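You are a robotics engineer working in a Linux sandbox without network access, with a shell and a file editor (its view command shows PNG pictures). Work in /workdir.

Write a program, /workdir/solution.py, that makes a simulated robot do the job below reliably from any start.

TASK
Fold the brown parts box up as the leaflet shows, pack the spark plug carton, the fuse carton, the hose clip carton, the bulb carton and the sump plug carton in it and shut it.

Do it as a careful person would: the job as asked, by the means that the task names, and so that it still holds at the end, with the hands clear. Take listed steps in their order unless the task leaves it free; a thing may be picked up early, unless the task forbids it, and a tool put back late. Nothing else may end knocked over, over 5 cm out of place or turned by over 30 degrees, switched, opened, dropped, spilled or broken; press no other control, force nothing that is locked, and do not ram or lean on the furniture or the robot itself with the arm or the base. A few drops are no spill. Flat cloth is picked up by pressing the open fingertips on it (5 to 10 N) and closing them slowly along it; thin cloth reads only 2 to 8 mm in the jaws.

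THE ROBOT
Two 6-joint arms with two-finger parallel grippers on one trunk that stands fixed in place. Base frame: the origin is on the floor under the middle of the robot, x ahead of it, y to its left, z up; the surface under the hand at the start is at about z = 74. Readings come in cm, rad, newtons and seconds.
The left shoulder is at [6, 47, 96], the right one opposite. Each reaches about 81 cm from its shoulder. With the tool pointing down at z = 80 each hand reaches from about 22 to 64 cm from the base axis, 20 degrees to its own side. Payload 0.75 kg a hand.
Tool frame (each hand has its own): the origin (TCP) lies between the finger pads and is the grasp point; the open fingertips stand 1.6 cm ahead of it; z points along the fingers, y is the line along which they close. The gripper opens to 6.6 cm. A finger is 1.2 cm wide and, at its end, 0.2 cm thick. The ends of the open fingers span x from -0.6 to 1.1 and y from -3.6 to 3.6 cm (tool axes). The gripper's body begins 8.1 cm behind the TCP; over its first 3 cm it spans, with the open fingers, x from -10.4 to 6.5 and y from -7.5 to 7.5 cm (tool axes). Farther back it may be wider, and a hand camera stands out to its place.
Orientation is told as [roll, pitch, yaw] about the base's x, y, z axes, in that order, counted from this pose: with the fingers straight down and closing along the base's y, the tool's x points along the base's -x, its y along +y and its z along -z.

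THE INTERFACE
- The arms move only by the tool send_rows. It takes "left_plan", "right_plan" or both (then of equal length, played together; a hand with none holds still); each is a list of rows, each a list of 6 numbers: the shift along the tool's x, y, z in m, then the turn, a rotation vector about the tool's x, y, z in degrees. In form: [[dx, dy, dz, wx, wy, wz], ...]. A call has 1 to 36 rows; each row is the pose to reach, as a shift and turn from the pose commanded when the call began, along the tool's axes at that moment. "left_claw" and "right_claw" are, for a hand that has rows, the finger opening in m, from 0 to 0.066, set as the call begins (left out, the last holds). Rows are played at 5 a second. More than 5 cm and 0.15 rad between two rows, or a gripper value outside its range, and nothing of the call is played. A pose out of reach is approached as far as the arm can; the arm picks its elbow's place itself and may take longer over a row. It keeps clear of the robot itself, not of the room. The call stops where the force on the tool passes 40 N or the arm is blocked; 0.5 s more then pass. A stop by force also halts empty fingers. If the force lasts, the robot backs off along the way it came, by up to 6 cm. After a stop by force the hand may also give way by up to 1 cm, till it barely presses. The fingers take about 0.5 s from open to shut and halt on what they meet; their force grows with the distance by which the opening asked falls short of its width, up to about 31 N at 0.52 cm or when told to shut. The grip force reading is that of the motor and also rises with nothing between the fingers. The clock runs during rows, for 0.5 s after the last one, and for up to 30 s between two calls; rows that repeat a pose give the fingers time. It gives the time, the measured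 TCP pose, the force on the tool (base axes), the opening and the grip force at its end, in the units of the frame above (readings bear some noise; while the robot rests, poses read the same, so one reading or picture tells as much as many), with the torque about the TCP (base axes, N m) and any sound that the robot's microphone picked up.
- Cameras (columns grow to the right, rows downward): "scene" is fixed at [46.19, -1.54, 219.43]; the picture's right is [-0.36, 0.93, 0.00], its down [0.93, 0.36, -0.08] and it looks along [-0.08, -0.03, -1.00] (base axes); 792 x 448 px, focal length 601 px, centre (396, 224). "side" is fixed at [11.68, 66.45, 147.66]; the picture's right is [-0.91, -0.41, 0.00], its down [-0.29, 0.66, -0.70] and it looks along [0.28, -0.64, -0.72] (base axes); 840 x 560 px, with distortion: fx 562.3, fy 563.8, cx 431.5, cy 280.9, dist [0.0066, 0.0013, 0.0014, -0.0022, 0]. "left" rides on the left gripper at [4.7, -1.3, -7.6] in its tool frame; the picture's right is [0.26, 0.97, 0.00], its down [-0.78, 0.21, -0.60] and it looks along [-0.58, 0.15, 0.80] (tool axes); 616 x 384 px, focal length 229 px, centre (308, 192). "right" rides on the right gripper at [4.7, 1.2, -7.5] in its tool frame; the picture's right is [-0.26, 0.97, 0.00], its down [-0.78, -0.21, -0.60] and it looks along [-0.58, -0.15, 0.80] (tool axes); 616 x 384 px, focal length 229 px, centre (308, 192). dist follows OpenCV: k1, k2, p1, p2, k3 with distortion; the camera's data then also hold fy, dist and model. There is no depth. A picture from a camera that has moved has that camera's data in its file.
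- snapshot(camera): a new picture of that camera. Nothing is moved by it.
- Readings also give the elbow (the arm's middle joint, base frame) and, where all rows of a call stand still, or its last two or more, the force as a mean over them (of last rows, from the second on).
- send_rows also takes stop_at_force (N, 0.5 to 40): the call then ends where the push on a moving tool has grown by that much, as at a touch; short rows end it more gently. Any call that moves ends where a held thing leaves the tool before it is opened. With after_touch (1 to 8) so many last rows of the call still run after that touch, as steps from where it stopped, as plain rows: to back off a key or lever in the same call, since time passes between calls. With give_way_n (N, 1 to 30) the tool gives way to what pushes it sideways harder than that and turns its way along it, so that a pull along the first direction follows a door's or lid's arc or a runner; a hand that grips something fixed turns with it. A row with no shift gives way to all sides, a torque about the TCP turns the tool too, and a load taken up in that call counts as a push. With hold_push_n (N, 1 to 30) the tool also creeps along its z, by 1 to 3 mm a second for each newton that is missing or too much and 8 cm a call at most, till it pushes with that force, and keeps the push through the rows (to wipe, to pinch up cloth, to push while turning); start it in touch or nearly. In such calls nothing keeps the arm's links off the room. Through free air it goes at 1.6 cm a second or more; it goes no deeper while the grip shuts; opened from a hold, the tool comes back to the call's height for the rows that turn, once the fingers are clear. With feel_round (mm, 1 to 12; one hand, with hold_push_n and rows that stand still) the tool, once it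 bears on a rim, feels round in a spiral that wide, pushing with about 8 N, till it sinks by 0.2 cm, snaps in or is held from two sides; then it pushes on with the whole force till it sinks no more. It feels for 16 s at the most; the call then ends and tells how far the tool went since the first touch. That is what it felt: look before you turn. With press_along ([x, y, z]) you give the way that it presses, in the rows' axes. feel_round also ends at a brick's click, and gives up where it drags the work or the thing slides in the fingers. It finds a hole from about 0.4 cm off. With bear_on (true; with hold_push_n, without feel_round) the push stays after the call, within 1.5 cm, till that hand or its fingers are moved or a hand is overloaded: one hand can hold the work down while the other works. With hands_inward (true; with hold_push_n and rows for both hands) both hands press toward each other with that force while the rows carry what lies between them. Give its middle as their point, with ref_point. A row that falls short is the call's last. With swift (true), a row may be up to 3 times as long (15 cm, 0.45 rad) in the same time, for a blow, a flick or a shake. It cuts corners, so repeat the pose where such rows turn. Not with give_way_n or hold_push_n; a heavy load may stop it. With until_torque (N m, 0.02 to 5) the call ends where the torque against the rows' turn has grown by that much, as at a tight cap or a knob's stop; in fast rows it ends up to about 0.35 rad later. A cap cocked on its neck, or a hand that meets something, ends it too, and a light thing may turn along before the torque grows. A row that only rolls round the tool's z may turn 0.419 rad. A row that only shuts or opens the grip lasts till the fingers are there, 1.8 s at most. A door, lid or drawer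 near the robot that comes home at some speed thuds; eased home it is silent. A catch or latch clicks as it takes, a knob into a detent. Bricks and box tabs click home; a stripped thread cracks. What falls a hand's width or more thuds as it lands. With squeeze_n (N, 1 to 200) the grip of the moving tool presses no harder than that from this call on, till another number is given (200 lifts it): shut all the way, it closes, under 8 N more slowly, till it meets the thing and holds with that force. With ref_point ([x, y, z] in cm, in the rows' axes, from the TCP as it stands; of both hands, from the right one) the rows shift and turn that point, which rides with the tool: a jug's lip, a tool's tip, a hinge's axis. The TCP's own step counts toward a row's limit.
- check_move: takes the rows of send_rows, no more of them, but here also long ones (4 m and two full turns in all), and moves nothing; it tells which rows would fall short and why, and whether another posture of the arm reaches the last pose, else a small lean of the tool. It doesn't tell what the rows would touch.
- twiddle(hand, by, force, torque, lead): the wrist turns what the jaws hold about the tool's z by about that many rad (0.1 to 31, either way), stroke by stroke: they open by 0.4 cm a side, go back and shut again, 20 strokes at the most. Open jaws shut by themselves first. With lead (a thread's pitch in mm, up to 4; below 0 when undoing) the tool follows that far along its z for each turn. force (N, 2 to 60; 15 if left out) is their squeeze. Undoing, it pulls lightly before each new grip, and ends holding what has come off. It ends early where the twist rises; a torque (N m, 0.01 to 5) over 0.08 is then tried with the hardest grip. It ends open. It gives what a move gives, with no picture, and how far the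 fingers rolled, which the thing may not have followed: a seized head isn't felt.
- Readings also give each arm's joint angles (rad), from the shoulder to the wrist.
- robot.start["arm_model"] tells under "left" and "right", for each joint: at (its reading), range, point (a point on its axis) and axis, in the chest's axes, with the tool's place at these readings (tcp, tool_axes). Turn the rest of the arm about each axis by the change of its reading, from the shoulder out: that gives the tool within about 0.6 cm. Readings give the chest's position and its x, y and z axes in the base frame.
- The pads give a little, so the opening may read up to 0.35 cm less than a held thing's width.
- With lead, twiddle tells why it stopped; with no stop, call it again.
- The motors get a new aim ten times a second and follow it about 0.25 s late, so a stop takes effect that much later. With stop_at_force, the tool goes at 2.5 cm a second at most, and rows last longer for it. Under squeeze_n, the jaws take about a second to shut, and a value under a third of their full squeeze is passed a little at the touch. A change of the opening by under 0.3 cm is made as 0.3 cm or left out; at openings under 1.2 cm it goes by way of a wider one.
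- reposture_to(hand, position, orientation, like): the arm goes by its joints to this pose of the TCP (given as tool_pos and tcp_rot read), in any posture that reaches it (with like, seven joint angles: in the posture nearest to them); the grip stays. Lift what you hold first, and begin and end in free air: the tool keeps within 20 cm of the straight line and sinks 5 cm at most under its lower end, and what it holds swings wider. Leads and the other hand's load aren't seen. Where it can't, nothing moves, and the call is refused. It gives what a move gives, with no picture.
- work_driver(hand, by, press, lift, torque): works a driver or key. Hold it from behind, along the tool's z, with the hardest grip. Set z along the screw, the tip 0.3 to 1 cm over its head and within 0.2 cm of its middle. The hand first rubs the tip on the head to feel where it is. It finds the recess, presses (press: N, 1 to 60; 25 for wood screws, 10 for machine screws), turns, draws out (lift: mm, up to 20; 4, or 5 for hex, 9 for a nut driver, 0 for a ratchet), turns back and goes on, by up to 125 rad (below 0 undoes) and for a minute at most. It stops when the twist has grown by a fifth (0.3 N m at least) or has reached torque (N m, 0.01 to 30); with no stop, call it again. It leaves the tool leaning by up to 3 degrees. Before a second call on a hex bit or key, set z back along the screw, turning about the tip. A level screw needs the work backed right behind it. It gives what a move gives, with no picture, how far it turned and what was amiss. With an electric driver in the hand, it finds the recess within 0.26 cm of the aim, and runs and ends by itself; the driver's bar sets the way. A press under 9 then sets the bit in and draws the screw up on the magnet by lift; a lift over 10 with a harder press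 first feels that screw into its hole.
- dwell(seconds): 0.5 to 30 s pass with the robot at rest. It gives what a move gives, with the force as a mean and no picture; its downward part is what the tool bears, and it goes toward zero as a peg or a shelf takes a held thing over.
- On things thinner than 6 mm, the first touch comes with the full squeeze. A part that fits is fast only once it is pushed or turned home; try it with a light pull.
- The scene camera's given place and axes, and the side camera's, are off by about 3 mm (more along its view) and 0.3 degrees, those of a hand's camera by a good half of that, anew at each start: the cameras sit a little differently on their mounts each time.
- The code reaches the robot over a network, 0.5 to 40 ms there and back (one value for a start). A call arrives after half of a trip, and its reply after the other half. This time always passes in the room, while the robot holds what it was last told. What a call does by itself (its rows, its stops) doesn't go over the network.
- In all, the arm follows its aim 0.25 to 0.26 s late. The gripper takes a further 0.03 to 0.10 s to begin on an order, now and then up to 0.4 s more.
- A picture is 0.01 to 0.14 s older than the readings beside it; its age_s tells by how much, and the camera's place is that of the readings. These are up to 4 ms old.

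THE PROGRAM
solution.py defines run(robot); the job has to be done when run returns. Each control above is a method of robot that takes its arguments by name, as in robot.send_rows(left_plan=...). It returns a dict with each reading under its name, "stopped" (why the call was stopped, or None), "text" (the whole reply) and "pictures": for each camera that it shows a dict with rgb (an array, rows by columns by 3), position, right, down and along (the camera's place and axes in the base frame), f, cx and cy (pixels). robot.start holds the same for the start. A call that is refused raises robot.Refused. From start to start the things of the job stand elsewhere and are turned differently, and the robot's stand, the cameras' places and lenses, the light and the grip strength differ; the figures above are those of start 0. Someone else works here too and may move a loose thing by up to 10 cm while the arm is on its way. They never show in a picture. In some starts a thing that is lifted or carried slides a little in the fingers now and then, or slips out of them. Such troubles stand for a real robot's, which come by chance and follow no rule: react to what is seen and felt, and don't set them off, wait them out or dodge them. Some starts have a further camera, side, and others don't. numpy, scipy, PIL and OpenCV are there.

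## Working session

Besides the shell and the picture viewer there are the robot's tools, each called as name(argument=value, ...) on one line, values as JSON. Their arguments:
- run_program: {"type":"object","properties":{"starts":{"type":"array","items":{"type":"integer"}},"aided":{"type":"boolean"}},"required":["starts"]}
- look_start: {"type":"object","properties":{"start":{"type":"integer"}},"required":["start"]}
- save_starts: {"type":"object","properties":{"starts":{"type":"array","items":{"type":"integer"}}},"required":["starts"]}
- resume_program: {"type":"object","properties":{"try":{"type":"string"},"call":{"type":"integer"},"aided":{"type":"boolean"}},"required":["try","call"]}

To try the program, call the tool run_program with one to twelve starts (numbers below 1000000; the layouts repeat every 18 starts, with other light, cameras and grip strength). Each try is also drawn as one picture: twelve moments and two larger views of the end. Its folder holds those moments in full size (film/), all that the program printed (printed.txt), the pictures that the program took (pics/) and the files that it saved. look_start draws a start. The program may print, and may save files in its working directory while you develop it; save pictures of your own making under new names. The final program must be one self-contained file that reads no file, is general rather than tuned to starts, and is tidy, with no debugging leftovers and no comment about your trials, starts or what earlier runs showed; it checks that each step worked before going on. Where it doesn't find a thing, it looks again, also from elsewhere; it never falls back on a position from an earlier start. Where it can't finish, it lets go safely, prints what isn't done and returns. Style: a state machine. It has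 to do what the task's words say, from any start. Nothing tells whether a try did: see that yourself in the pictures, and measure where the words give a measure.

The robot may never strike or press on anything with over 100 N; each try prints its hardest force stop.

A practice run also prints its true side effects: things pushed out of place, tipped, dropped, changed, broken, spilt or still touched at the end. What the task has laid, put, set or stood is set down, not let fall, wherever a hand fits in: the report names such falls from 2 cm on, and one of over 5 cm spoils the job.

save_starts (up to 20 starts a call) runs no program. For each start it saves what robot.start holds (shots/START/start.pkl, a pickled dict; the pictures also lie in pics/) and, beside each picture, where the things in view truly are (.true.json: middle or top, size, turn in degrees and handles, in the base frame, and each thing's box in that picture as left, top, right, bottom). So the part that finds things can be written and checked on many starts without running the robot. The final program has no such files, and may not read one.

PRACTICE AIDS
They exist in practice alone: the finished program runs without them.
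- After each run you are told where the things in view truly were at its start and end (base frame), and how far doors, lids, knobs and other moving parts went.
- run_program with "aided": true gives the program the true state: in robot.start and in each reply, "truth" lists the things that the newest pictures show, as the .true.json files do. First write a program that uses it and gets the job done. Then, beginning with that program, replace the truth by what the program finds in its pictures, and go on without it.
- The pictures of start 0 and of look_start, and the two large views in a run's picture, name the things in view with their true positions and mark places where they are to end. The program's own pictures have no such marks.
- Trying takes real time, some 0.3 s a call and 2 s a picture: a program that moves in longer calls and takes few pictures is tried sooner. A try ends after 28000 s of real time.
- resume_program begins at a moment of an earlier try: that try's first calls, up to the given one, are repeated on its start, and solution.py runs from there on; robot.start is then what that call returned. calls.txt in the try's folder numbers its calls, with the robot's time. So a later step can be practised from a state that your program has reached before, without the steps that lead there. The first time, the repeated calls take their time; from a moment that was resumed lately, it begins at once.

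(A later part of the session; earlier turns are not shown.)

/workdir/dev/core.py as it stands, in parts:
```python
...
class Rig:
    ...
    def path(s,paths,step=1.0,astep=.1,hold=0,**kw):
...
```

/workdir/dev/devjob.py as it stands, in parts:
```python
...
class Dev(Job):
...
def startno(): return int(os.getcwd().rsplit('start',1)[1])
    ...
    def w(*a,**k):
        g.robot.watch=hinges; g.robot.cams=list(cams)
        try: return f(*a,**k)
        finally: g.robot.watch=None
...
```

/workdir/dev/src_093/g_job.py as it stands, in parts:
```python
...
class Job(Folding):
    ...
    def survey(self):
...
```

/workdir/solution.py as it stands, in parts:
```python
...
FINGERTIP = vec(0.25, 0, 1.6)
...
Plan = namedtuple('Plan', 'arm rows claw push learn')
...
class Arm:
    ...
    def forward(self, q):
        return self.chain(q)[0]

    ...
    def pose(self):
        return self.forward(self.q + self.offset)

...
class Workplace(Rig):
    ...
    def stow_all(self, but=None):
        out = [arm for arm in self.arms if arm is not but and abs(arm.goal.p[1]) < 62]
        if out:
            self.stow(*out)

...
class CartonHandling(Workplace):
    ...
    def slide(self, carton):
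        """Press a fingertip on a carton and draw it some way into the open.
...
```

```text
truly, parts that move: brown parts box lid turns from 90 (shut) to 0 (open) degrees: -0 at the start, -1.3 to 94.8 on the way, 94.8 at the end; brown parts box left lid wing turns from 90 (shut) to 0 (open) degrees: 0 at the start, 0 to 150.2 on the way, 89.3 at the end; brown parts box inner wall turns from 90 (shut) to 0 (open) degrees: -0 at the start, -0.1 to 139.2 on the way, 88 at the end; brown parts box wall top turns from 90 (shut) to 0 (open) degrees: -0 at the start, -0.4 to 94.6 on the way, 91.3 at the end; brown parts box front wall turns from 90 (shut) to 0 (open) degrees: -0 at the start, -0 to 90.6 on the way, 89.5 at the end; brown parts box right front ear turns from 90 (shut) to 0 (open) degrees: -0 at the start, -58 to 150.8 on the way, 89.6 at the end; brown parts box back wall turns from 90 (shut) to 0 (open) degrees: -0 at the start, -1.4 to 90.6 on the way, 87.8 at the end; brown parts box left back ear turns from 90 (shut) to 0 (open) degrees: 0 at the start, -38.3 to 159.3 on the way, 95.6 at the end
The box is folded, packed and shut.

start 94: the program ran to its end; ended at 1125 s after 684 calls; force stops 1, the hardest at 45 N; side effects: none; picture: runs/093_start94/film.png
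truly, at the start (base frame, cm): brown parts box middle [35.8, 2.8, 74.1], turned 173.0 degrees; spark plug carton middle [38.2, 27.9, 75.1], turned 137.0 degrees; brown parts box inside top [35.8, 2.7, 74.3], turned 173.0 degrees; fuse carton middle [26.9, 43.8, 75.0], turned -16.0 degrees; hose clip carton middle [61.6, 23.2, 75.2], turned -3.0 degrees; bulb carton middle [24.4, -45.3, 75.1], turned -106.0 degrees; sump plug carton middle [42.6, -40.3, 75.1], turned -117.0 degrees; brown parts box back wall middle [34.5, -7.2, 74.1], turned to -0.0 degrees (shut 90.0, open 0.0); brown parts box lid middle [33.3, -16.6, 74.1], turned to 0.0 degrees (shut 90.0, open 0.0); brown parts box front wall middle [37.1, 12.8, 74.1], turned to -0.0 degrees (shut 90.0, open 0.0); brown parts box wall top middle [37.5, 15.8, 74.1], turned to -0.0 degrees (shut 90.0, open 0.0); brown parts box inner wall middle [37.9, 18.7, 74.1], turned to -0.0 degrees (shut 90.0, open 0.0); brown parts box right front ear middle [24.4, 14.4, 74.1], turned to -0.0 degrees (shut 90.0, open 0.0); brown parts box right lid wing middle [21.6, -15.4, 74.1], turned to 0.0 degrees (shut 90.0, open 0.0); brown parts box right back ear middle [21.8, -5.4, 74.1], turned to 0.0 degrees (shut 90.0, open 0.0); brown parts box right side middle [23.1, 4.5, 74.1], turned to 0.0 degrees (shut 90.0, open 0.0)
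truly, at the end (base frame, cm): brown parts box middle [35.2, 1.4, 74.1], turned 176.0 degrees; brown parts box inside top [35.2, 1.3, 74.3], turned 176.0 degrees; fuse carton middle [30.4, 4.2, 75.3], turned -3.0 degrees; hose clip carton middle [35.1, -1.0, 75.5], turned -93.0 degrees; bulb carton middle [39.8, -2.0, 75.4], turned -94.0 degrees; sump plug carton middle [30.0, -1.0, 75.4], turned -93.0 degrees; amber lens middle [37.8, 76.2, 75.9], turned -90.0 degrees; clear lens middle [37.8, 85.9, 75.9], turned -90.0 degrees; red lens middle [37.8, 95.6, 75.9], turned -90.0 degrees; chrome bezel middle [48.8, 84.6, 76.0], turned -90.0 degrees
truly, parts that move: brown parts box back wall turns from 90 (shut) to 0 (open) degrees: -0 at the start, -2.3 to 90.6 on the way, 87.8 at the end; brown parts box lid turns from 90 (shut) to 0 (open) degrees: 0 at the start, -0.1 to 94.6 on the way, 94.2 at the end; brown parts box front wall turns from 90 (shut) to 0 (open) degrees: -0 at the start, -0 to 90.6 on the way, 89.5 at the end; brown parts box wall top turns from 90 (shut) to 0 (open) degrees: -0 at the start, -0.3 to 94.7 on the way, 91.6 at the end; brown parts box inner wall turns from 90 (shut) to 0 (open) degrees: -0 at the start, -0 to 139.9 on the way, 87.6 at the end; brown parts box right front ear turns from 90 (shut) to 0 (open) degrees: -0 at the start, -57.4 to 150.8 on the way, 89.6 at the end; brown parts box right lid wing turns from 90 (shut) to 0 (open) degrees: 0 at the start, 0 to 155.8 on the way, 92.5 at the end; brown parts box right back ear turns from 90 (shut) to 0 (open) degrees: 0 at the start, -57.4 to 168.8 on the way, 99.9 at the end
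Could not pack the cartons: stopped in row 3 (right hand): the force on the tool passed its limit at 45 N (the readings are from after the stop); the commanded pose is now the measured one
The box is folded, packed and shut.

start 95: the program ran to its end; ended at 1157 s after 711 calls; force stops 0; side effects: none; picture: runs/093_start95/film.png
truly, at the start (base frame, cm): brown parts box middle [39.3, 6.6, 74.1], turned -175.0 degrees; spark plug carton middle [40.0, 37.6, 75.1], turned 147.0 degrees; brown parts box inside top [39.3, 6.5, 74.3], turned -175.0 degrees; fuse carton middle [55.1, 26.3, 75.0], turned 48.0 degrees; hose clip carton middle [64.6, 38.0, 75.2], turned 20.0 degrees; bulb carton middle [40.2, -46.6, 75.1], turned 89.0 degrees; sump plug carton middle [41.6, -30.3, 75.1], turned 137.0 degrees; brown parts box inner wall middle [37.8, 22.6, 74.1], turned to -0.0 degrees (shut 90.0, open 0.0); brown parts box wall top middle [38.0, 19.6, 74.1], turned to -0.0 degrees (shut 90.0, open 0.0); brown parts box front wall middle [38.3, 16.7, 74.1], turned to -0.0 degrees (shut 90.0, open 0.0); brown parts box right lid wing middle [29.5, -14.3, 74.1], turned to 0.0 degrees (shut 90.0, open 0.0); brown parts box right front ear middle [25.6, 15.4, 74.1], turned to -0.0 degrees (shut 90.0, open 0.0); brown parts box lid middle [41.1, -12.9, 74.1], turned to -0.0 degrees (shut 90.0, open 0.0); brown parts box right back ear middle [27.5, -4.5, 74.1], turned to 0.0 degrees (shut 90.0, open 0.0); brown parts box left front ear middle [51.1, 17.8, 74.1], turned to -0.0 degrees (shut 90.0, open 0.0); brown parts box back wall middle [40.2, -3.4, 74.1], turned to -0.0 degrees (shut 90.0, open 0.0)
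truly, at the end (base frame, cm): brown parts box middle [35.7, 2.2, 74.1], turned 180.0 degrees; spark plug carton middle [40.0, 5.0, 75.4], turned 179.0 degrees; brown parts box inside top [35.7, 2.0, 74.3], turned 180.0 degrees; fuse carton middle [31.1, 4.7, 75.3], turned 0.0 degrees; hose clip carton middle [35.9, -0.9, 75.5], turned -91.0 degrees; bulb carton middle [40.7, -0.3, 75.4], turned 90.0 degrees; sump plug carton middle [30.7, -0.4, 75.4], turned -90.0 degrees; amber lens middle [37.8, 81.2, 75.9], turned -90.0 degrees; clear lens middle [37.8, 90.9, 75.9], turned -90.0 degrees
truly, parts that move: brown parts box inner wall turns from 90 (shut) to 0 (open) degrees: -0 at the start, -0.2 to 137.3 on the way, 87.4 at the end; brown parts box wall top turns from 90 (shut) to 0 (open) degrees: -0 at the start, -0.5 to 94.9 on the way, 91.8 at the end; brown parts box front wall turns from 90 (shut) to 0 (open) degrees: -0 at the start, -0 to 90.6 on the way, 89.5 at the end; brown parts box right lid wing turns from 90 (shut) to 0 (open) degrees: 0 at the start, 0 to 150.5 on the way, 89.5 at the end; brown parts box right front ear turns from 90 (shut) to 0 (open) degrees: -0 at the start, -59.3 to 151.1 on the way, 89.6 at the end; brown parts box lid turns from 90 (shut) to 0 (open) degrees: -0 at the start, -1.2 to 94.8 on the way, 94.6 at the end; brown parts box right back ear turns from 90 (shut) to 0 (open) degrees: 0 at the start, -59.7 to 162.3 on the way, 95.9 at the end; brown parts box left front ear turns from 90 (shut) to 0 (open) degrees: -0 at the start, -70.6 to 151.1 on the way, 89.6 at the end
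Could not fold the sides up: stopped in row 2 (right hand): the held thing left the tool; the commanded pose is now the measured one
The box is folded, packed and shut.

start 96: the program ran to its end; ended at 1081 s after 655 calls; force stops 0; side effects: none; picture: runs/093_start96/film.png
truly, at the start (base frame, cm): brown parts box middle [39.1, -0.9, 74.1], turned 173.0 degrees; spark plug carton middle [25.5, 30.7, 75.1], turned 137.0 degrees; brown parts box inside top [39.1, -1.1, 74.3], turned 173.0 degrees; fuse carton middle [38.6, 34.5, 75.0], turned -114.0 degrees; hose clip carton middle [53.6, 25.1, 75.2], turned -91.0 degrees; bulb carton middle [57.8, -42.9, 75.1], turned 179.0 degrees; sump plug carton middle [23.9, -59.7, 75.1], turned 19.0 degrees; brown parts box back wall middle [37.8, -10.9, 74.1], turned to -0.0 degrees (shut 90.0, open 0.0); brown parts box lid middle [36.6, -20.4, 74.1], turned to -0.0 degrees (shut 90.0, open 0.0); brown parts box front wall middle [40.4, 9.1, 74.1], turned to -0.0 degrees (shut 90.0, open 0.0); brown parts box right front ear middle [27.7, 10.6, 74.1], turned to -0.0 degrees (shut 90.0, open 0.0); brown parts box wall top middle [40.7, 12.0, 74.1], turned to -0.0 degrees (shut 90.0, open 0.0); brown parts box inner wall middle [41.1, 15.0, 74.1], turned to -0.0 degrees (shut 90.0, open 0.0); brown parts box left lid wing middle [48.2, -22.2, 74.1], turned to 0.0 degrees (shut 90.0, open 0.0); brown parts box left back ear middle [50.5, -12.5, 74.1], turned to 0.0 degrees (shut 90.0, open 0.0); brown parts box right side middle [26.4, 0.7, 74.1], turned to 0.0 degrees (shut 90.0, open 0.0)
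truly, at the end (base frame, cm): brown parts box middle [35.7, 1.6, 74.1], turned 178.0 degrees; spark plug carton middle [39.5, 4.1, 75.4], turned 178.0 degrees; brown parts box inside top [35.7, 1.4, 74.3], turned 178.0 degrees; fuse carton middle [31.3, 4.2, 75.3], turned -2.0 degrees; hose clip carton middle [35.6, -1.8, 75.5], turned -92.0 degrees; bulb carton middle [40.6, -1.1, 75.4], turned -91.0 degrees; sump plug carton middle [30.5, -1.1, 75.4], turned -92.0 degrees; chrome bezel middle [48.8, 74.6, 76.0], turned -90.0 degrees; bezel rest middle [48.8, 74.6, 74.8], turned -90.0 degrees
truly, parts that move: brown parts box back wall turns from 90 (shut) to 0 (open) degrees: -0 at the start, -1 to 90.6 on the way, 88.9 at the end; brown parts box lid turns from 90 (shut) to 0 (open) degrees: -0 at the start, -0.1 to 94.7 on the way, 94.1 at the end; brown parts box front wall turns from 90 (shut) to 0 (open) degrees: -0 at the start, -0 to 90.6 on the way, 89.5 at the end; brown parts box right front ear turns from 90 (shut) to 0 (open) degrees: -0 at the start, -53.9 to 151.2 on the way, 89.6 at the end; brown parts box wall top turns from 90 (shut) to 0 (open) degrees: -0 at the start, -0.2 to 95 on the way, 91.9 at the end; brown parts box inner wall turns from 90 (shut) to 0 (open) degrees: -0 at the start, -0 to 139.3 on the way, 87.3 at the end; brown parts box left lid wing turns from 90 (shut) to 0 (open) degrees: 0 at the start, 0 to 154.3 on the way, 90 at the end; brown parts box left back ear turns from 90 (shut) to 0 (open) degrees: 0 at the start, -41.4 to 157.6 on the way, 93.1 at the end
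The box is folded, packed and shut.

start 97: the program ran to its end; ended at 1092 s after 666 calls; force stops 0; side effects: none; picture: runs/093_start97/film.png
truly, at the start (base frame, cm): brown parts box middle [44.1, -9.6, 74.1], turned 27.0 degrees; spark plug carton middle [49.1, 45.0, 75.1], turned 159.0 degrees; brown parts box inside top [44.0, -9.5, 74.3], turned 27.0 degrees; fuse carton middle [33.7, 30.1, 75.0], turned -106.0 degrees; hose clip carton middle [59.2, 26.5, 75.2], turned -25.0 degrees; bulb carton middle [26.6, -30.2, 75.1], turned -145.0 degrees; sump plug carton middle [45.2, -35.9, 75.1], turned 61.0 degrees; brown parts box left side middle [32.7, -15.5, 74.1], turned to 0.0 degrees (shut 90.0, open 0.0); brown parts box left front ear middle [37.2, -24.4, 74.1], turned to -0.0 degrees (shut 90.0, open 0.0); brown parts box lid flap middle [31.0, 16.0, 74.1], turned to 0.0 degrees (shut 90.0, open 0.0); brown parts box front wall middle [48.6, -18.6, 74.1], turned to -0.0 degrees (shut 90.0, open 0.0); brown parts box lid middle [35.2, 7.9, 74.1], turned to 0.0 degrees (shut 90.0, open 0.0); brown parts box wall top middle [50.0, -21.3, 74.1], turned to -0.0 degrees (shut 90.0, open 0.0); brown parts box left back ear middle [28.1, -6.5, 74.1], turned to 0.0 degrees (shut 90.0, open 0.0); brown parts box inner wall middle [51.3, -23.9, 74.1], turned to -0.0 degrees (shut 90.0, open 0.0); brown parts box right lid wing middle [45.4, 13.5, 74.1], turned to 0.0 degrees (shut 90.0, open 0.0)
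truly, at the end (base frame, cm): brown parts box middle [35.8, -2.1, 74.1], turned -1.0 degrees; spark plug carton middle [39.8, -4.8, 75.4], turned -1.0 degrees; brown parts box inside top [35.8, -1.9, 74.3], turned -1.0 degrees; fuse carton middle [30.8, -4.5, 75.3], turned 0.0 degrees; hose clip carton middle [35.7, 1.0, 75.5], turned -91.0 degrees; bulb carton middle [40.4, 0.1, 75.4], turned -90.0 degrees; sump plug carton middle [30.6, 0.5, 75.4], turned 90.0 degrees
truly, parts that move: brown parts box left side turns from 90 (shut) to 0 (open) degrees: 0 at the start, 0 to 154.9 on the way, 90.1 at the end; brown parts box left front ear turns from 90 (shut) to 0 (open) degrees: -0 at the start, -57.1 to 151.2 on the way, 89.6 at the end; brown parts box lid flap turns from 90 (shut) to 0 (open) degrees: 0 at the start, -19.7 to 120.6 on the way, 85.4 at the end; brown parts box front wall turns from 90 (shut) to 0 (open) degrees: -0 at the start, -0 to 90.5 on the way, 89.5 at the end; brown parts box lid turns from 90 (shut) to 0 (open) degrees: 0 at the start, -1.9 to 94.3 on the way, 94.3 at the end; brown parts box wall top turns from 90 (shut) to 0 (open) degrees: -0 at the start, -0.3 to 94.4 on the way, 91.4 at the end; brown parts box left back ear turns from 90 (shut) to 0 (open) degrees: 0 at the start, -58.9 to 166 on the way, 98.2 at the end; brown parts box inner wall turns from 90 (shut) to 0 (open) degrees: -0 at the start, -0 to 139.6 on the way, 87.8 at the end
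The box is folded, packed and shut.

start 98: the program ran to its end; ended at 1045 s after 633 calls; force stops 0; side effects: none; picture: runs/093_start98/film.png
truly, at the start (base frame, cm): brown parts box middle [38.9, 14.3, 74.1], turned 171.0 degrees; spark plug carton middle [32.0, 49.0, 75.1], turned 36.0 degrees; brown parts box inside top [38.9, 14.2, 74.3], turned 171.0 degrees; fuse carton middle [56.1, 45.9, 75.0], turned 164.0 degrees; hose clip carton middle [43.1, 39.2, 75.2], turned -160.0 degrees; bulb carton middle [38.5, -49.3, 75.1], turned 134.0 degrees; sump plug carton middle [50.5, -32.3, 75.1], turned -40.0 degrees; brown parts box inner wall middle [41.5, 30.1, 74.1], turned to -0.0 degrees (shut 90.0, open 0.0); brown parts box wall top middle [41.0, 27.2, 74.1], turned to -0.0 degrees (shut 90.0, open 0.0); brown parts box front wall middle [40.5, 24.3, 74.1], turned to -0.0 degrees (shut 90.0, open 0.0); brown parts box right front ear middle [27.9, 26.3, 74.1], turned to -0.0 degrees (shut 90.0, open 0.0); brown parts box left front ear middle [53.1, 22.1, 74.1], turned to -0.0 degrees (shut 90.0, open 0.0); brown parts box right lid wing middle [24.1, -3.5, 74.1], turned to 0.0 degrees (shut 90.0, open 0.0); brown parts box lid middle [35.7, -5.1, 74.1], turned to 0.0 degrees (shut 90.0, open 0.0); brown parts box right back ear middle [24.6, 6.5, 74.1], turned to 0.0 degrees (shut 90.0, open 0.0); brown parts box right side middle [26.2, 16.4, 74.1], turned to 0.0 degrees (shut 90.0, open 0.0)
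truly, at the end (base frame, cm): brown parts box middle [35.7, 2.2, 74.1], turned -180.0 degrees; spark plug carton middle [40.0, 5.1, 75.4], turned -1.0 degrees; fuse carton middle [31.3, 4.7, 75.3], turned -180.0 degrees; hose clip carton middle [35.6, -0.4, 75.5], turned 90.0 degrees; bulb carton middle [40.2, -0.8, 75.4], turned -90.0 degrees; sump plug carton middle [30.6, -0.4, 75.4], turned 91.0 degrees; amber lens middle [32.8, 81.2, 75.9], turned -90.0 degrees; clear lens middle [32.8, 90.9, 75.9], turned -90.0 degrees; chrome bezel middle [43.8, 89.6, 76.0], turned -90.0 degrees
truly, parts that move: brown parts box inner wall turns from 90 (shut) to 0 (open) degrees: -0 at the start, -0.1 to 140.2 on the way, 88 at the end; brown parts box wall top turns from 90 (shut) to 0 (open) degrees: -0 at the start, -0.4 to 94.7 on the way, 91.2 at the end; brown parts box front wall turns from 90 (shut) to 0 (open) degrees: -0 at the start, -0 to 90.5 on the way, 89.5 at the end; brown parts box right front ear turns from 90 (shut) to 0 (open) degrees: -0 at the start, -58.6 to 150.7 on the way, 89.6 at the end; brown parts box left front ear turns from 90 (shut) to 0 (open) degrees: -0 at the start, -68.8 to 150 on the way, 89.6 at the end; brown parts box right lid wing turns from 90 (shut) to 0 (open) degrees: 0 at the start, 0 to 147.9 on the way, 88.2 at the end; brown parts box lid turns from 90 (shut) to 0 (open) degrees: 0 at the start, -1.5 to 94.9 on the way, 94.9 at the end; brown parts box right back ear turns from 90 (shut) to 0 (open) degrees: 0 at the start, -60.9 to 167 on the way, 98.8 at the end
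The box is folded, packed and shut.
```

```bash
cd /workdir; ls runs/093_start94/pics/*.png | xargs -n1 basename | tr '\n' ' ' | cut -c1-3000; echo; grep -v "send_rows$\|snapshot$" runs/093_start94/calls.txt | head; echo; ls runs/093_start93/pics/*.png | xargs -n1 basename | tail -60 | tr '\n' ' '; cat dev/m.py
```

```text
000_left.png 000_right.png 000_scene.png 000_side.png 004_scene.png 005_scene.png 008_left.png 010_left.png 013_left.png 015_left.png 018_left.png 020_left.png 026_right.png 028_right.png 031_right.png 033_right.png 036_right.png 038_right.png 043_scene.png 044_scene.png 048_left.png 072_left.png 076_left.png 098_left.png 102_left.png 103_right.png 104_scene.png 111_left.png 112_right.png 113_scene.png 116_left.png 117_right.png 118_scene.png 125_left.png 126_right.png 127_scene.png 130_left.png 131_right.png 132_scene.png 152_left.png 153_right.png 154_scene.png 179_left.png 180_right.png 181_scene.png 197_left.png 198_right.png 199_scene.png 223_left.png 224_right.png 226_scene.png 231_left.png 232_right.png 233_scene.png 249_left.png 250_right.png 251_scene.png 261_left.png 262_right.png 263_scene.png 269_left.png 270_right.png 271_scene.png 291_left.png 292_right.png 293_scene.png 344_left.png 345_right.png 346_scene.png 361_left.png 362_right.png 363_scene.png 370_left.png 371_right.png 372_scene.png 376_left.png 377_right.png 378_scene.png 381_left.png 382_right.png 383_scene.png 389_left.png 390_right.png 391_scene.png 394_left.png 395_right.png 396_scene.png 416_left.png 417_right.png 418_scene.png 423_left.png 424_right.png 425_scene.png 443_left.png 444_right.png 445_scene.png 448_left.png 449_right.png 450_scene.png 466_left.png 467_right.png 468_scene.png 479_left.png 480_right.png 481_scene.png 493_left.png 494_right.png 495_scene.png 505_left.png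 506_right.png 507_scene.png 520_left.png 521_right.png 522_scene.png 528_left.png 549_left.png 550_left.png 551_scene.png 554_left.png 571_left.png 572_left.png 573_scene.png 576_left.png 596_left.png 597_left.png 598_scene.png 603_right.png 618_scene.png 619_scene.png 621_left.png 622_scene.png 627_right.png 637_right.png 640_right.png 662_right.png 663_right.png 664_scene.png 668_right.png 689_right.png 690_right.png 691_scene.png 719_left.png 720_right.png 721_scene.png 725_scene.png 

1 3.1 s reposture_to
2 5.9 s reposture_to
141 217.3 s dwell
148 237.8 s dwell
182 291.6 s dwell
189 312.0 s dwell
213 357.3 s dwell
224 387.7 s dwell
267 449.0 s dwell
269 458.5 s dwell

419_left.png 420_right.png 421_scene.png 424_left.png 425_right.png 426_scene.png 445_left.png 446_right.png 447_scene.png 462_left.png 463_right.png 464_scene.png 469_left.png 470_right.png 471_scene.png 488_left.png 489_right.png 490_scene.png 493_left.png 494_right.png 495_scene.png 509_left.png 510_right.png 511_scene.png 523_left.png 524_right.png 525_scene.png 537_left.png 538_right.png 539_scene.png 550_left.png 551_right.png 552_scene.png 564_left.png 565_right.png 566_scene.png 572_left.png 593_left.png 594_left.png 595_scene.png 598_left.png 618_left.png 619_left.png 620_scene.png 623_left.png 643_left.png 644_left.png 645_scene.png 650_right.png 670_right.png 671_right.png 672_scene.png 676_right.png 697_right.png 698_right.png 699_scene.png 726_left.png 727_right.png 728_scene.png 732_scene.png import sys,cv2,numpy as np
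run=sys.argv[1]; ims=[cv2.resize(cv2.imread(f'/workdir/runs/{run}/pics/{n}.png'),(616,384)) for n in sys.argv[2:]]
for im,n in zip(ims,sys.argv[2:]): cv2.putText(im,n,(4,16),0,.55,(0,255,255),2)
while len(ims)%3: ims.append(ims[0]*0)
cv2.imwrite('v.png',np.vstack([np.hstack(ims[i:i+3]) for i in range(0,len(ims),3)]))
```

View /workdir/runs/093_start94/film.png

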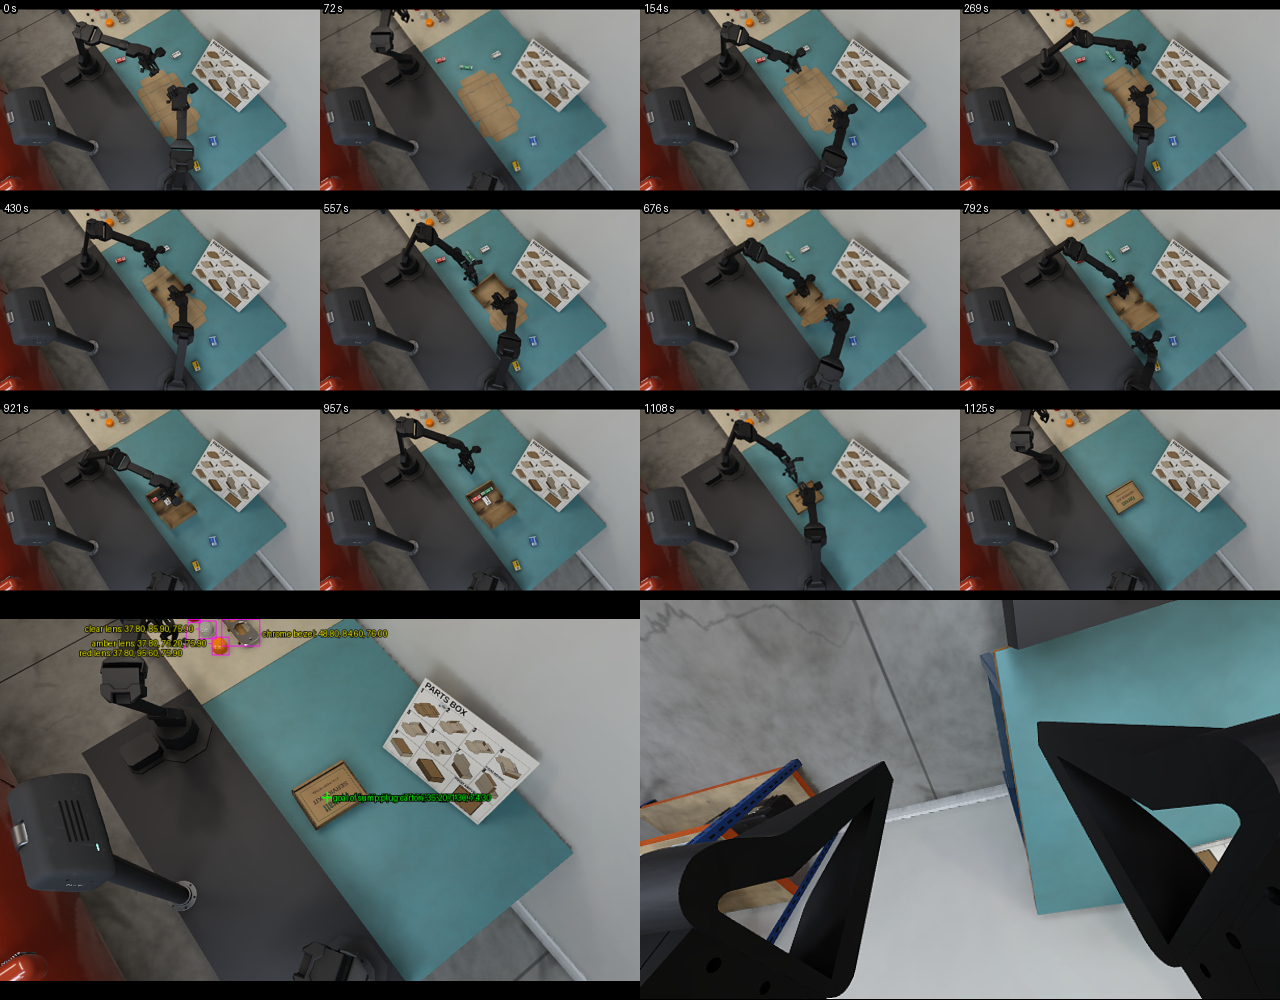

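```bash
cd /workdir/dev; python m.py 093_start94 597_left 603_right 618_scene 622_scene 627_right 637_right 640_right 662_right 690_right; cp v.png v94.png; python m.py 093_start93 670_right 698_right 699_scene; sed -n '560,590p' ../runs/093_start94/calls.txt | tr '\n' ';'
```

```text
560 925.0 s send_rows;561 931.8 s send_rows;562 934.1 s send_rows;563 935.3 s send_rows;564 935.3 s snapshot;565 936.4 s send_rows;566 937.4 s send_rows;567 938.3 s send_rows;568 939.6 s send_rows;569 940.8 s send_rows;570 941.9 s send_rows;571 943.1 s send_rows;572 944.2 s send_rows;573 945.4 s send_rows;574 946.5 s send_rows;575 947.7 s send_rows;576 948.4 s send_rows;577 949.6 s send_rows;578 951.7 s send_rows;579 951.8 s snapshot;580 952.0 s snapshot;581 956.6 s send_rows;582 956.7 s snapshot;583 956.8 s snapshot;584 960.8 s send_rows;585 965.2 s send_rows;586 967.8 s send_rows;587 969.0 s send_rows;588 969.0 s snapshot;589 970.2 s send_rows;590 971.2 s send_rows;
```

View /workdir/dev/v94.png

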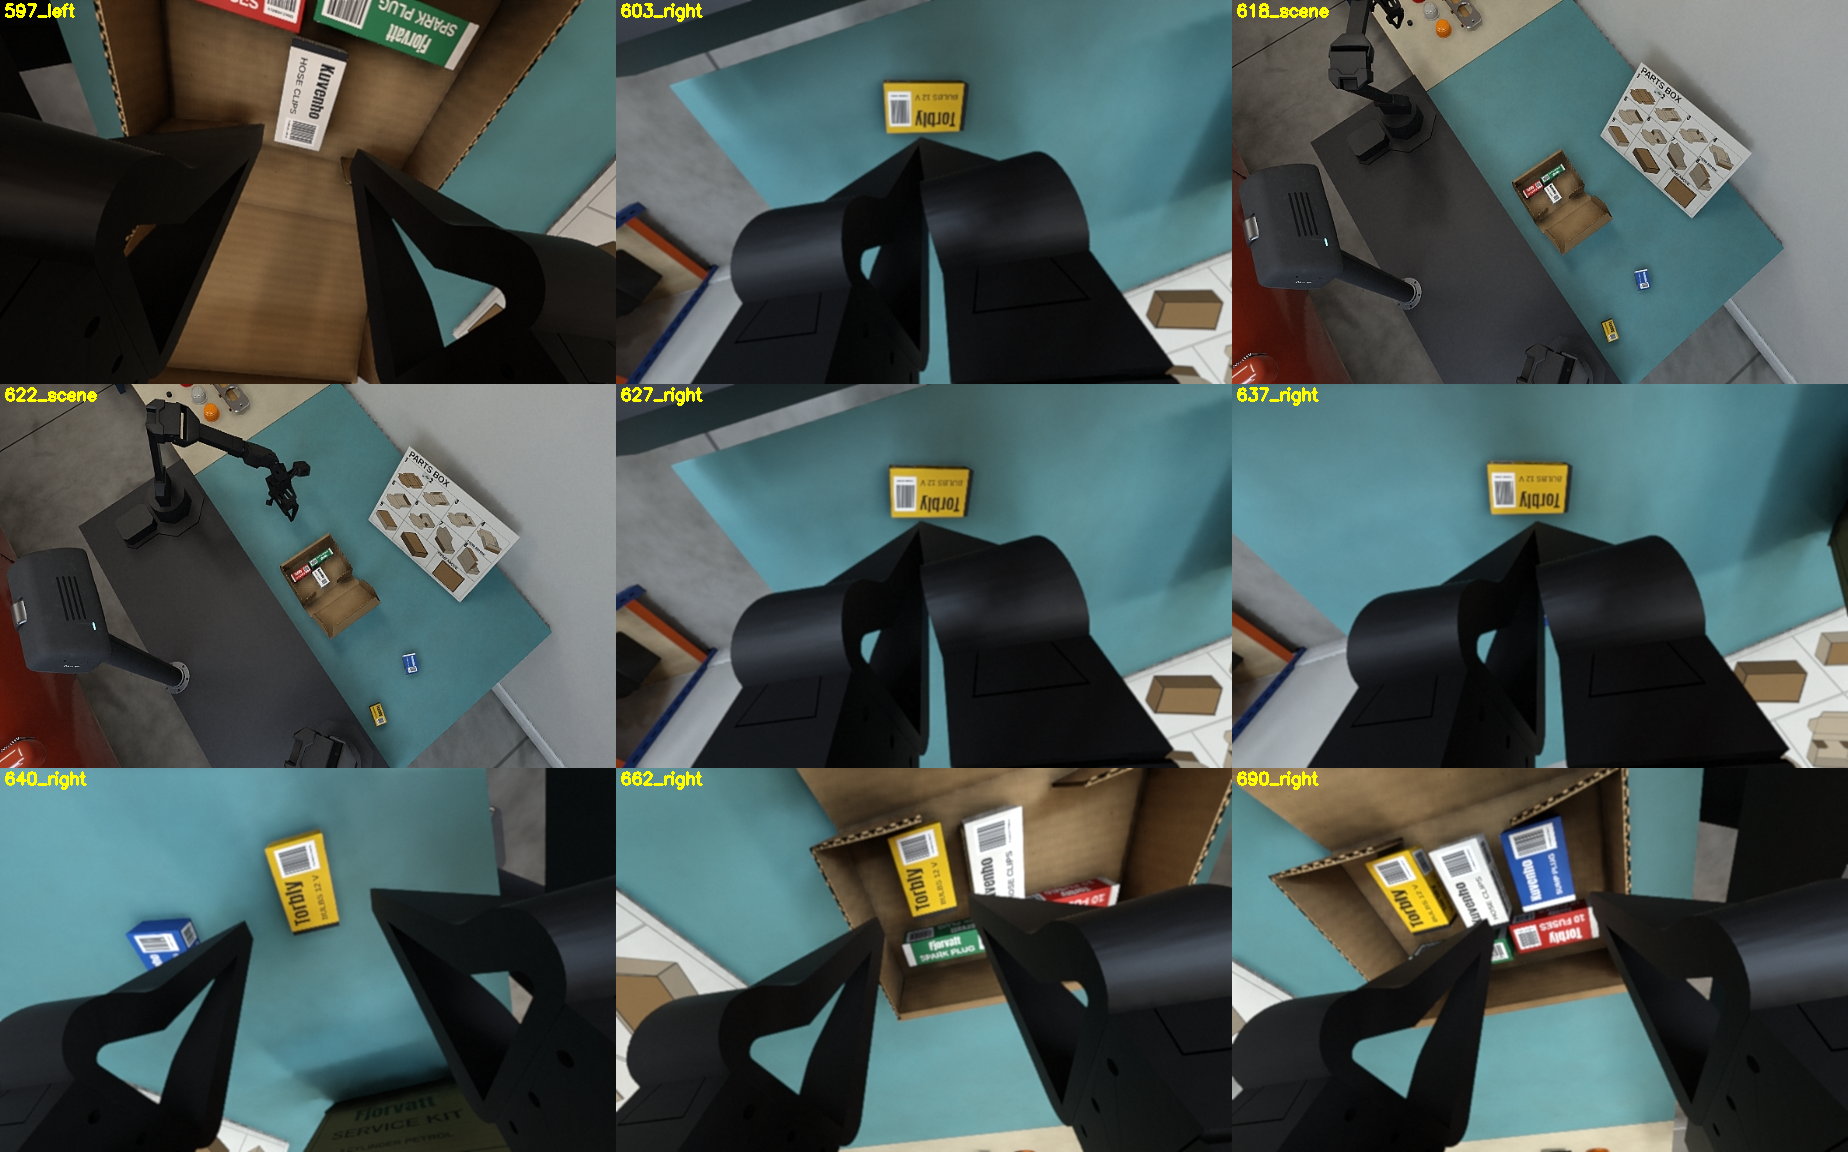

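View /workdir/dev/v.png

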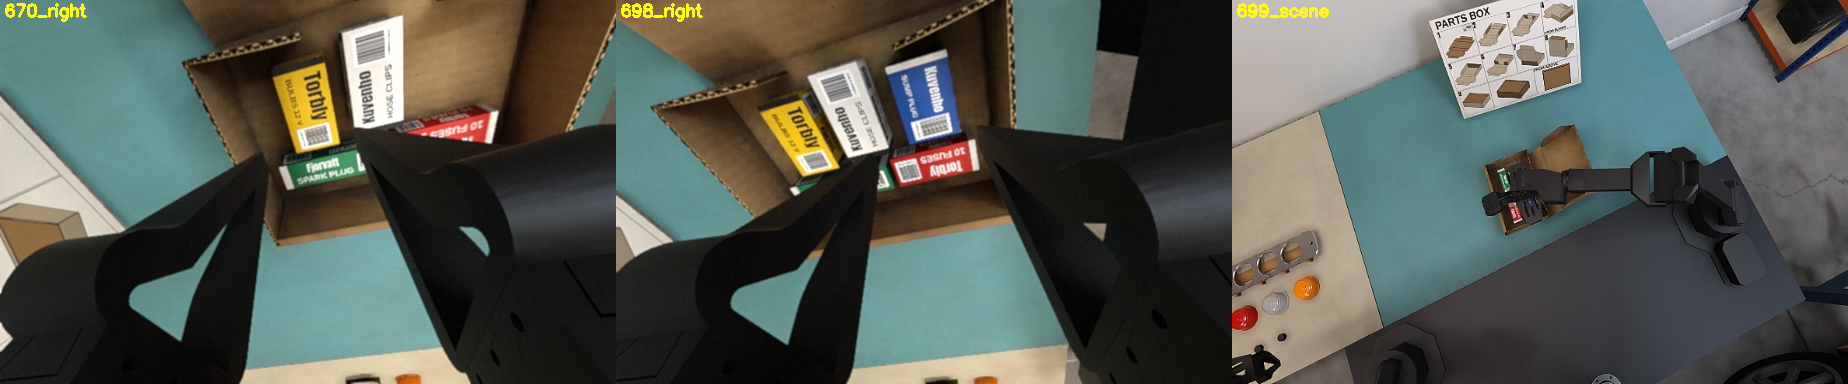

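```bash
cd /workdir/dev; cat > stub.py <<'E'
import sys; sys.path.insert(0,'/workdir/dev')
from devjob import *
@practice
def run(g):
    g.survey()
    play=g.play
    def spy(*plans,**o):
        a=plans[0].arm
        def show():
            tip=a.pose.p+a.pose.R@FINGERTIP; w=a.forward(a.wanted+a.offset)
            print('   n',g.robot.n,'tip',tip,'off',tip-w.p-w.R@FINGERTIP,'F',a.force,'push',a.push,'q',a.q,'tilt %.0f'%math.degrees(math.acos(-a.goal.R[2,2])))
        p=plans[0]
        if p.push is not None and p.push.any() and len(p.rows)>10 and startno()%2==0 and startno()>250:
            for k in range(0,len(p.rows),3):
                play(Plan(a,p.rows[k:k+3],None,p.push,False)); show()
        else:
            try: play(*plans,**o)
            finally:
                if a.goal.p[2]<80: show()
    g.play=spy
    g.slide(g.cartons[3])
    g.slide(g.cartons[1])
    g.stow_all()
E
cp stub.py ../solution.py; grep -n "def come_clear" -A32 ../src/g_job.py
```

```text
54:    def come_clear(self):
55-        """Ease off, let go of whatever is held, and take both hands away."""
56-        for arm in self.arms:
57-            try:
58-                if self.carrying and self.carrying[0] is arm:
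59-                    self.put_back()
60-                self.play(arm.line([arm.goal], push=NO_PUSH, rest=2))
61-                if arm.gap > 0.05:
62-                    self.play(arm.line([arm.goal], claw=min(arm.gap + 2.5, OPEN), rest=2))
63-                if arm.goal.p[2] < TABLE + 20:
64-                    self.draw_back(arm, 6)
65-                    self.rise(arm, 6)
66-            except (Trouble, self.robot.Refused) as trouble:
67-                print(f'Could not free the {arm.name} hand: {trouble}')
68-        for arm in self.arms:
69-            try:
70-                self.stow(arm)
71-            except (Trouble, self.robot.Refused) as trouble:
72-                print(f'Could not stow the {arm.name} hand: {trouble}')
73-
74-    def take_stock(self, state):
75-        """Find everything anew after a failure, with the folds that the failed step may have changed."""
76-        self.look()
77-        self.find_cartons()
78-        self.stand_by(self.front)
79-        self.look({hinge: span for hinge in HINGES for name, span in UNSURE.get(state, {}).items()
80-                   if hinge in (name, sided(name, 1), sided(name, -1))})
81-
82-    def keep_box_at(self, place):
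83-        """Slide the box back if it has strayed; after a failure, even if by little."""
84-        self.bring_box_to(place, 0.9 if self.troubled else 1.6)
85-
86-    def overbend(self, hinge, crease, top, low, aim, most=168):
```

run_program(starts=[94,220,256,274], aided=true)

```text
start 94: the program ran to its end; ended at 120 s after 62 calls; force stops 0; side effects: none; picture: runs/094_start94/film.png
truly, at the start (base frame, cm): brown parts box middle [35.8, 2.8, 74.1], turned 173.0 degrees; spark plug carton middle [38.2, 27.9, 75.1], turned 137.0 degrees; brown parts box inside top [35.8, 2.7, 74.3], turned 173.0 degrees; fuse carton middle [26.9, 43.8, 75.0], turned -16.0 degrees; hose clip carton middle [61.6, 23.2, 75.2], turned -3.0 degrees; bulb carton middle [24.4, -45.3, 75.1], turned -106.0 degrees; sump plug carton middle [42.6, -40.3, 75.1], turned -117.0 degrees; brown parts box back wall middle [34.5, -7.2, 74.1], turned to -0.0 degrees (shut 90.0, open 0.0); brown parts box lid middle [33.3, -16.6, 74.1], turned to 0.0 degrees (shut 90.0, open 0.0); brown parts box front wall middle [37.1, 12.8, 74.1], turned to -0.0 degrees (shut 90.0, open 0.0); brown parts box wall top middle [37.5, 15.8, 74.1], turned to -0.0 degrees (shut 90.0, open 0.0); brown parts box inner wall middle [37.9, 18.7, 74.1], turned to -0.0 degrees (shut 90.0, open 0.0); brown parts box right front ear middle [24.4, 14.4, 74.1], turned to -0.0 degrees (shut 90.0, open 0.0); brown parts box right lid wing middle [21.6, -15.4, 74.1], turned to 0.0 degrees (shut 90.0, open 0.0); brown parts box right back ear middle [21.8, -5.4, 74.1], turned to 0.0 degrees (shut 90.0, open 0.0); brown parts box right side middle [23.1, 4.5, 74.1], turned to 0.0 degrees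 (shut 90.0, open 0.0)
truly, at the end (base frame, cm): brown parts box middle [35.8, 2.8, 74.1], turned 173.0 degrees; spark plug carton middle [38.2, 27.9, 75.1], turned 137.0 degrees; brown parts box inside top [35.8, 2.7, 74.3], turned 173.0 degrees; fuse carton middle [34.3, 45.5, 75.0], turned -15.0 degrees; hose clip carton middle [61.6, 23.2, 75.2], turned -3.0 degrees; bulb carton middle [24.7, -51.1, 75.1], turned -107.0 degrees; sump plug carton middle [42.6, -40.3, 75.1], turned -117.0 degrees; amber lens middle [37.8, 76.2, 75.9], turned -90.0 degrees; clear lens middle [37.8, 85.9, 75.9], turned -90.0 degrees; chrome bezel middle [48.8, 84.6, 76.0], turned -90.0 degrees; red lens middle [37.8, 95.6, 75.9], turned -90.0 degrees
truly, parts that move: brown parts box back wall turns from 90 (shut) to 0 (open) degrees: -0 at the start, -0 to -0 on the way, -0 at the end; brown parts box lid turns from 90 (shut) to 0 (open) degrees: 0 at the start, 0 to 0 on the way, 0 at the end; brown parts box front wall turns from 90 (shut) to 0 (open) degrees: -0 at the start, -0 to -0 on the way, -0 at the end; brown parts box wall top turns from 90 (shut) to 0 (open) degrees: -0 at the start, -0 to -0 on the way, -0 at the end; brown parts box inner wall turns from 90 (shut) to 0 (open) degrees: -0 at the start, -0 to -0 on the way, -0 at the end; brown parts box right front ear turns from 90 (shut) to 0 (open) degrees: -0 at the start, -0 to -0 on the way, -0 at the end; brown parts box right lid wing turns from 90 (shut) to 0 (open) degrees: 0 at the start, 0 to 0 on the way, 0 at the end; brown parts box right back ear turns from 90 (shut) to 0 (open) degrees: 0 at the start, 0 to 0 on the way, 0 at the end

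start 220: the program ran to its end; ended at 119 s after 62 calls; force stops 0; side effects: none; picture: runs/094_start220/film.png
truly, at the start (base frame, cm): brown parts box middle [35.8, 2.8, 74.1], turned 173.0 degrees; spark plug carton middle [38.2, 27.9, 75.1], turned 137.0 degrees; brown parts box inside top [35.8, 2.7, 74.3], turned 173.0 degrees; fuse carton middle [26.9, 43.8, 75.0], turned -16.0 degrees; hose clip carton middle [61.6, 23.2, 75.2], turned -3.0 degrees; bulb carton middle [24.4, -45.3, 75.1], turned -106.0 degrees; sump plug carton middle [42.6, -40.3, 75.1], turned -117.0 degrees; brown parts box back wall middle [34.5, -7.2, 74.1], turned to -0.0 degrees (shut 90.0, open 0.0); brown parts box lid middle [33.3, -16.6, 74.1], turned to 0.0 degrees (shut 90.0, open 0.0); brown parts box right lid wing middle [21.6, -15.4, 74.1], turned to 0.0 degrees (shut 90.0, open 0.0); brown parts box right back ear middle [21.8, -5.4, 74.1], turned to 0.0 degrees (shut 90.0, open 0.0); brown parts box inner wall middle [37.9, 18.7, 74.1], turned to -0.0 degrees (shut 90.0, open 0.0); brown parts box left lid wing middle [44.8, -18.5, 74.1], turned to 0.0 degrees (shut 90.0, open 0.0); brown parts box lid flap middle [32.1, -25.7, 74.1], turned to 0.0 degrees (shut 90.0, open 0.0); brown parts box wall top middle [37.5, 15.8, 74.1], turned to -0.0 degrees (shut 90.0, open 0.0); brown parts box left back ear middle [47.2, -8.7, 74.1], turned to 0.0 degrees (shut 90.0, open 0.0)
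truly, at the end (base frame, cm): brown parts box middle [35.8, 2.8, 74.1], turned 173.0 degrees; spark plug carton middle [38.2, 27.9, 75.1], turned 137.0 degrees; brown parts box inside top [35.8, 2.7, 74.3], turned 173.0 degrees; fuse carton middle [34.4, 46.8, 75.0], turned -16.0 degrees; hose clip carton middle [61.6, 23.2, 75.2], turned -3.0 degrees; bulb carton middle [29.5, -39.7, 75.1], turned -106.0 degrees; sump plug carton middle [42.6, -40.3, 75.1], turned -117.0 degrees; amber lens middle [37.8, 76.2, 75.9], turned -90.0 degrees; clear lens middle [37.8, 85.9, 75.9], turned -90.0 degrees; chrome bezel middle [48.8, 84.6, 76.0], turned -90.0 degrees; red lens middle [37.8, 95.6, 75.9], turned -90.0 degrees
truly, parts that move: brown parts box back wall turns from 90 (shut) to 0 (open) degrees: -0 at the start, -0 to -0 on the way, -0 at the end; brown parts box lid turns from 90 (shut) to 0 (open) degrees: 0 at the start, 0 to 0 on the way, 0 at the end; brown parts box right lid wing turns from 90 (shut) to 0 (open) degrees: 0 at the start, 0 to 0 on the way, 0 at the end; brown parts box right back ear turns from 90 (shut) to 0 (open) degrees: 0 at the start, 0 to 0 on the way, 0 at the end; brown parts box inner wall turns from 90 (shut) to 0 (open) degrees: -0 at the start, -0 to -0 on the way, -0 at the end; brown parts box left lid wing turns from 90 (shut) to 0 (open) degrees: 0 at the start, 0 to 0 on the way, 0 at the end; brown parts box lid flap turns from 90 (shut) to 0 (open) degrees: 0 at the start, 0 to 0 on the way, 0 at the end; brown parts box wall top turns from 90 (shut) to 0 (open) degrees: -0 at the start, -0 to -0 on the way, -0 at the end

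start 256: the program ran to its end; ended at 122 s after 71 calls; force stops 0; side effects: none; picture: runs/094_start256/film.png
truly, at the start (base frame, cm): brown parts box middle [35.8, 2.8, 74.1], turned 173.0 degrees; spark plug carton middle [38.2, 27.9, 75.1], turned 137.0 degrees; brown parts box inside top [35.8, 2.7, 74.3], turned 173.0 degrees; fuse carton middle [26.9, 43.8, 75.0], turned -16.0 degrees; hose clip carton middle [61.6, 23.2, 75.2], turned -3.0 degrees; bulb carton middle [24.4, -45.3, 75.1], turned -106.0 degrees; sump plug carton middle [42.6, -40.3, 75.1], turned -117.0 degrees; brown parts box lid middle [33.3, -16.6, 74.1], turned to 0.0 degrees (shut 90.0, open 0.0); brown parts box wall top middle [37.5, 15.8, 74.1], turned to -0.0 degrees (shut 90.0, open 0.0); brown parts box inner wall middle [37.9, 18.7, 74.1], turned to -0.0 degrees (shut 90.0, open 0.0); brown parts box front wall middle [37.1, 12.8, 74.1], turned to -0.0 degrees (shut 90.0, open 0.0); brown parts box left lid wing middle [44.8, -18.5, 74.1], turned to 0.0 degrees (shut 90.0, open 0.0); brown parts box back wall middle [34.5, -7.2, 74.1], turned to -0.0 degrees (shut 90.0, open 0.0); brown parts box lid flap middle [32.1, -25.7, 74.1], turned to 0.0 degrees (shut 90.0, open 0.0); brown parts box left back ear middle [47.2, -8.7, 74.1], turned to 0.0 degrees (shut 90.0, open 0.0); brown parts box left front ear middle [49.8, 11.1, 74.1], turned to -0.0 degrees (shut 90.0, open 0.0)
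truly, at the end (base frame, cm): brown parts box middle [35.8, 2.8, 74.1], turned 173.0 degrees; spark plug carton middle [38.2, 27.9, 75.1], turned 137.0 degrees; brown parts box inside top [35.8, 2.7, 74.3], turned 173.0 degrees; fuse carton middle [33.9, 46.6, 75.0], turned -15.0 degrees; hose clip carton middle [61.6, 23.2, 75.2], turned -3.0 degrees; bulb carton middle [30.3, -40.3, 75.1], turned -107.0 degrees; sump plug carton middle [42.6, -40.3, 75.1], turned -117.0 degrees; amber lens middle [37.8, 76.2, 75.9], turned -90.0 degrees; clear lens middle [37.8, 85.9, 75.9], turned -90.0 degrees; chrome bezel middle [48.8, 84.6, 76.0], turned -90.0 degrees; red lens middle [37.8, 95.6, 75.9], turned -90.0 degrees
truly, parts that move: brown parts box lid turns from 90 (shut) to 0 (open) degrees: 0 at the start, 0 to 0 on the way, 0 at the end; brown parts box wall top turns from 90 (shut) to 0 (open) degrees: -0 at the start, -0 to -0 on the way, -0 at the end; brown parts box inner wall turns from 90 (shut) to 0 (open) degrees: -0 at the start, -0 to -0 on the way, -0 at the end; brown parts box front wall turns from 90 (shut) to 0 (open) degrees: -0 at the start, -0 to -0 on the way, -0 at the end; brown parts box left lid wing turns from 90 (shut) to 0 (open) degrees: 0 at the start, 0 to 0 on the way, 0 at the end; brown parts box back wall turns from 90 (shut) to 0 (open) degrees: -0 at the start, -0 to -0 on the way, -0 at the end; brown parts box lid flap turns from 90 (shut) to 0 (open) degrees: 0 at the start, 0 to 0 on the way, 0 at the end; brown parts box left back ear turns from 90 (shut) to 0 (open) degrees: 0 at the start, 0 to 0 on the way, 0 at the end

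start 274: the program ran to its end; ended at 120 s after 70 calls; force stops 0; side effects: none; picture: runs/094_start274/film.png
truly, at the start (base frame, cm): brown parts box middle [35.8, 2.8, 74.1], turned 173.0 degrees; spark plug carton middle [38.2, 27.9, 75.1], turned 137.0 degrees; brown parts box inside top [35.8, 2.7, 74.3], turned 173.0 degrees; fuse carton middle [26.9, 43.8, 75.0], turned -16.0 degrees; hose clip carton middle [61.6, 23.2, 75.2], turned -3.0 degrees; bulb carton middle [24.4, -45.3, 75.1], turned -106.0 degrees; sump plug carton middle [42.6, -40.3, 75.1], turned -117.0 degrees; brown parts box lid middle [33.3, -16.6, 74.1], turned to 0.0 degrees (shut 90.0, open 0.0); brown parts box left lid wing middle [44.8, -18.5, 74.1], turned to 0.0 degrees (shut 90.0, open 0.0); brown parts box lid flap middle [32.1, -25.7, 74.1], turned to 0.0 degrees (shut 90.0, open 0.0); brown parts box back wall middle [34.5, -7.2, 74.1], turned to -0.0 degrees (shut 90.0, open 0.0); brown parts box inner wall middle [37.9, 18.7, 74.1], turned to -0.0 degrees (shut 90.0, open 0.0); brown parts box left back ear middle [47.2, -8.7, 74.1], turned to 0.0 degrees (shut 90.0, open 0.0); brown parts box wall top middle [37.5, 15.8, 74.1], turned to -0.0 degrees (shut 90.0, open 0.0); brown parts box right lid wing middle [21.6, -15.4, 74.1], turned to 0.0 degrees (shut 90.0, open 0.0); brown parts box front wall middle [37.1, 12.8, 74.1], turned to -0.0 degrees (shut 90.0, open 0.0)
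truly, at the end (base frame, cm): brown parts box middle [35.8, 2.8, 74.1], turned 173.0 degrees; spark plug carton middle [38.2, 27.9, 75.1], turned 137.0 degrees; brown parts box inside top [35.8, 2.7, 74.3], turned 173.0 degrees; fuse carton middle [34.4, 46.2, 75.0], turned -16.0 degrees; hose clip carton middle [61.6, 23.2, 75.2], turned -3.0 degrees; bulb carton middle [30.5, -40.5, 75.1], turned -107.0 degrees; sump plug carton middle [42.6, -40.3, 75.1], turned -117.0 degrees; amber lens middle [37.8, 76.2, 75.9], turned -90.0 degrees; clear lens middle [37.8, 85.9, 75.9], turned -90.0 degrees; chrome bezel middle [48.8, 84.6, 76.0], turned -90.0 degrees; red lens middle [37.8, 95.6, 75.9], turned -90.0 degrees
truly, parts that move: brown parts box lid turns from 90 (shut) to 0 (open) degrees: 0 at the start, 0 to 0 on the way, 0 at the end; brown parts box left lid wing turns from 90 (shut) to 0 (open) degrees: 0 at the start, 0 to 0 on the way, 0 at the end; brown parts box lid flap turns from 90 (shut) to 0 (open) degrees: 0 at the start, 0 to 0 on the way, 0 at the end; brown parts box back wall turns from 90 (shut) to 0 (open) degrees: -0 at the start, -0 to -0 on the way, -0 at the end; brown parts box inner wall turns from 90 (shut) to 0 (open) degrees: -0 at the start, -0 to -0 on the way, -0 at the end; brown parts box left back ear turns from 90 (shut) to 0 (open) degrees: 0 at the start, 0 to 0 on the way, 0 at the end; brown parts box wall top turns from 90 (shut) to 0 (open) degrees: -0 at the start, -0 to -0 on the way, -0 at the end; brown parts box right lid wing turns from 90 (shut) to 0 (open) degrees: 0 at the start, 0 to 0 on the way, 0 at the end
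```

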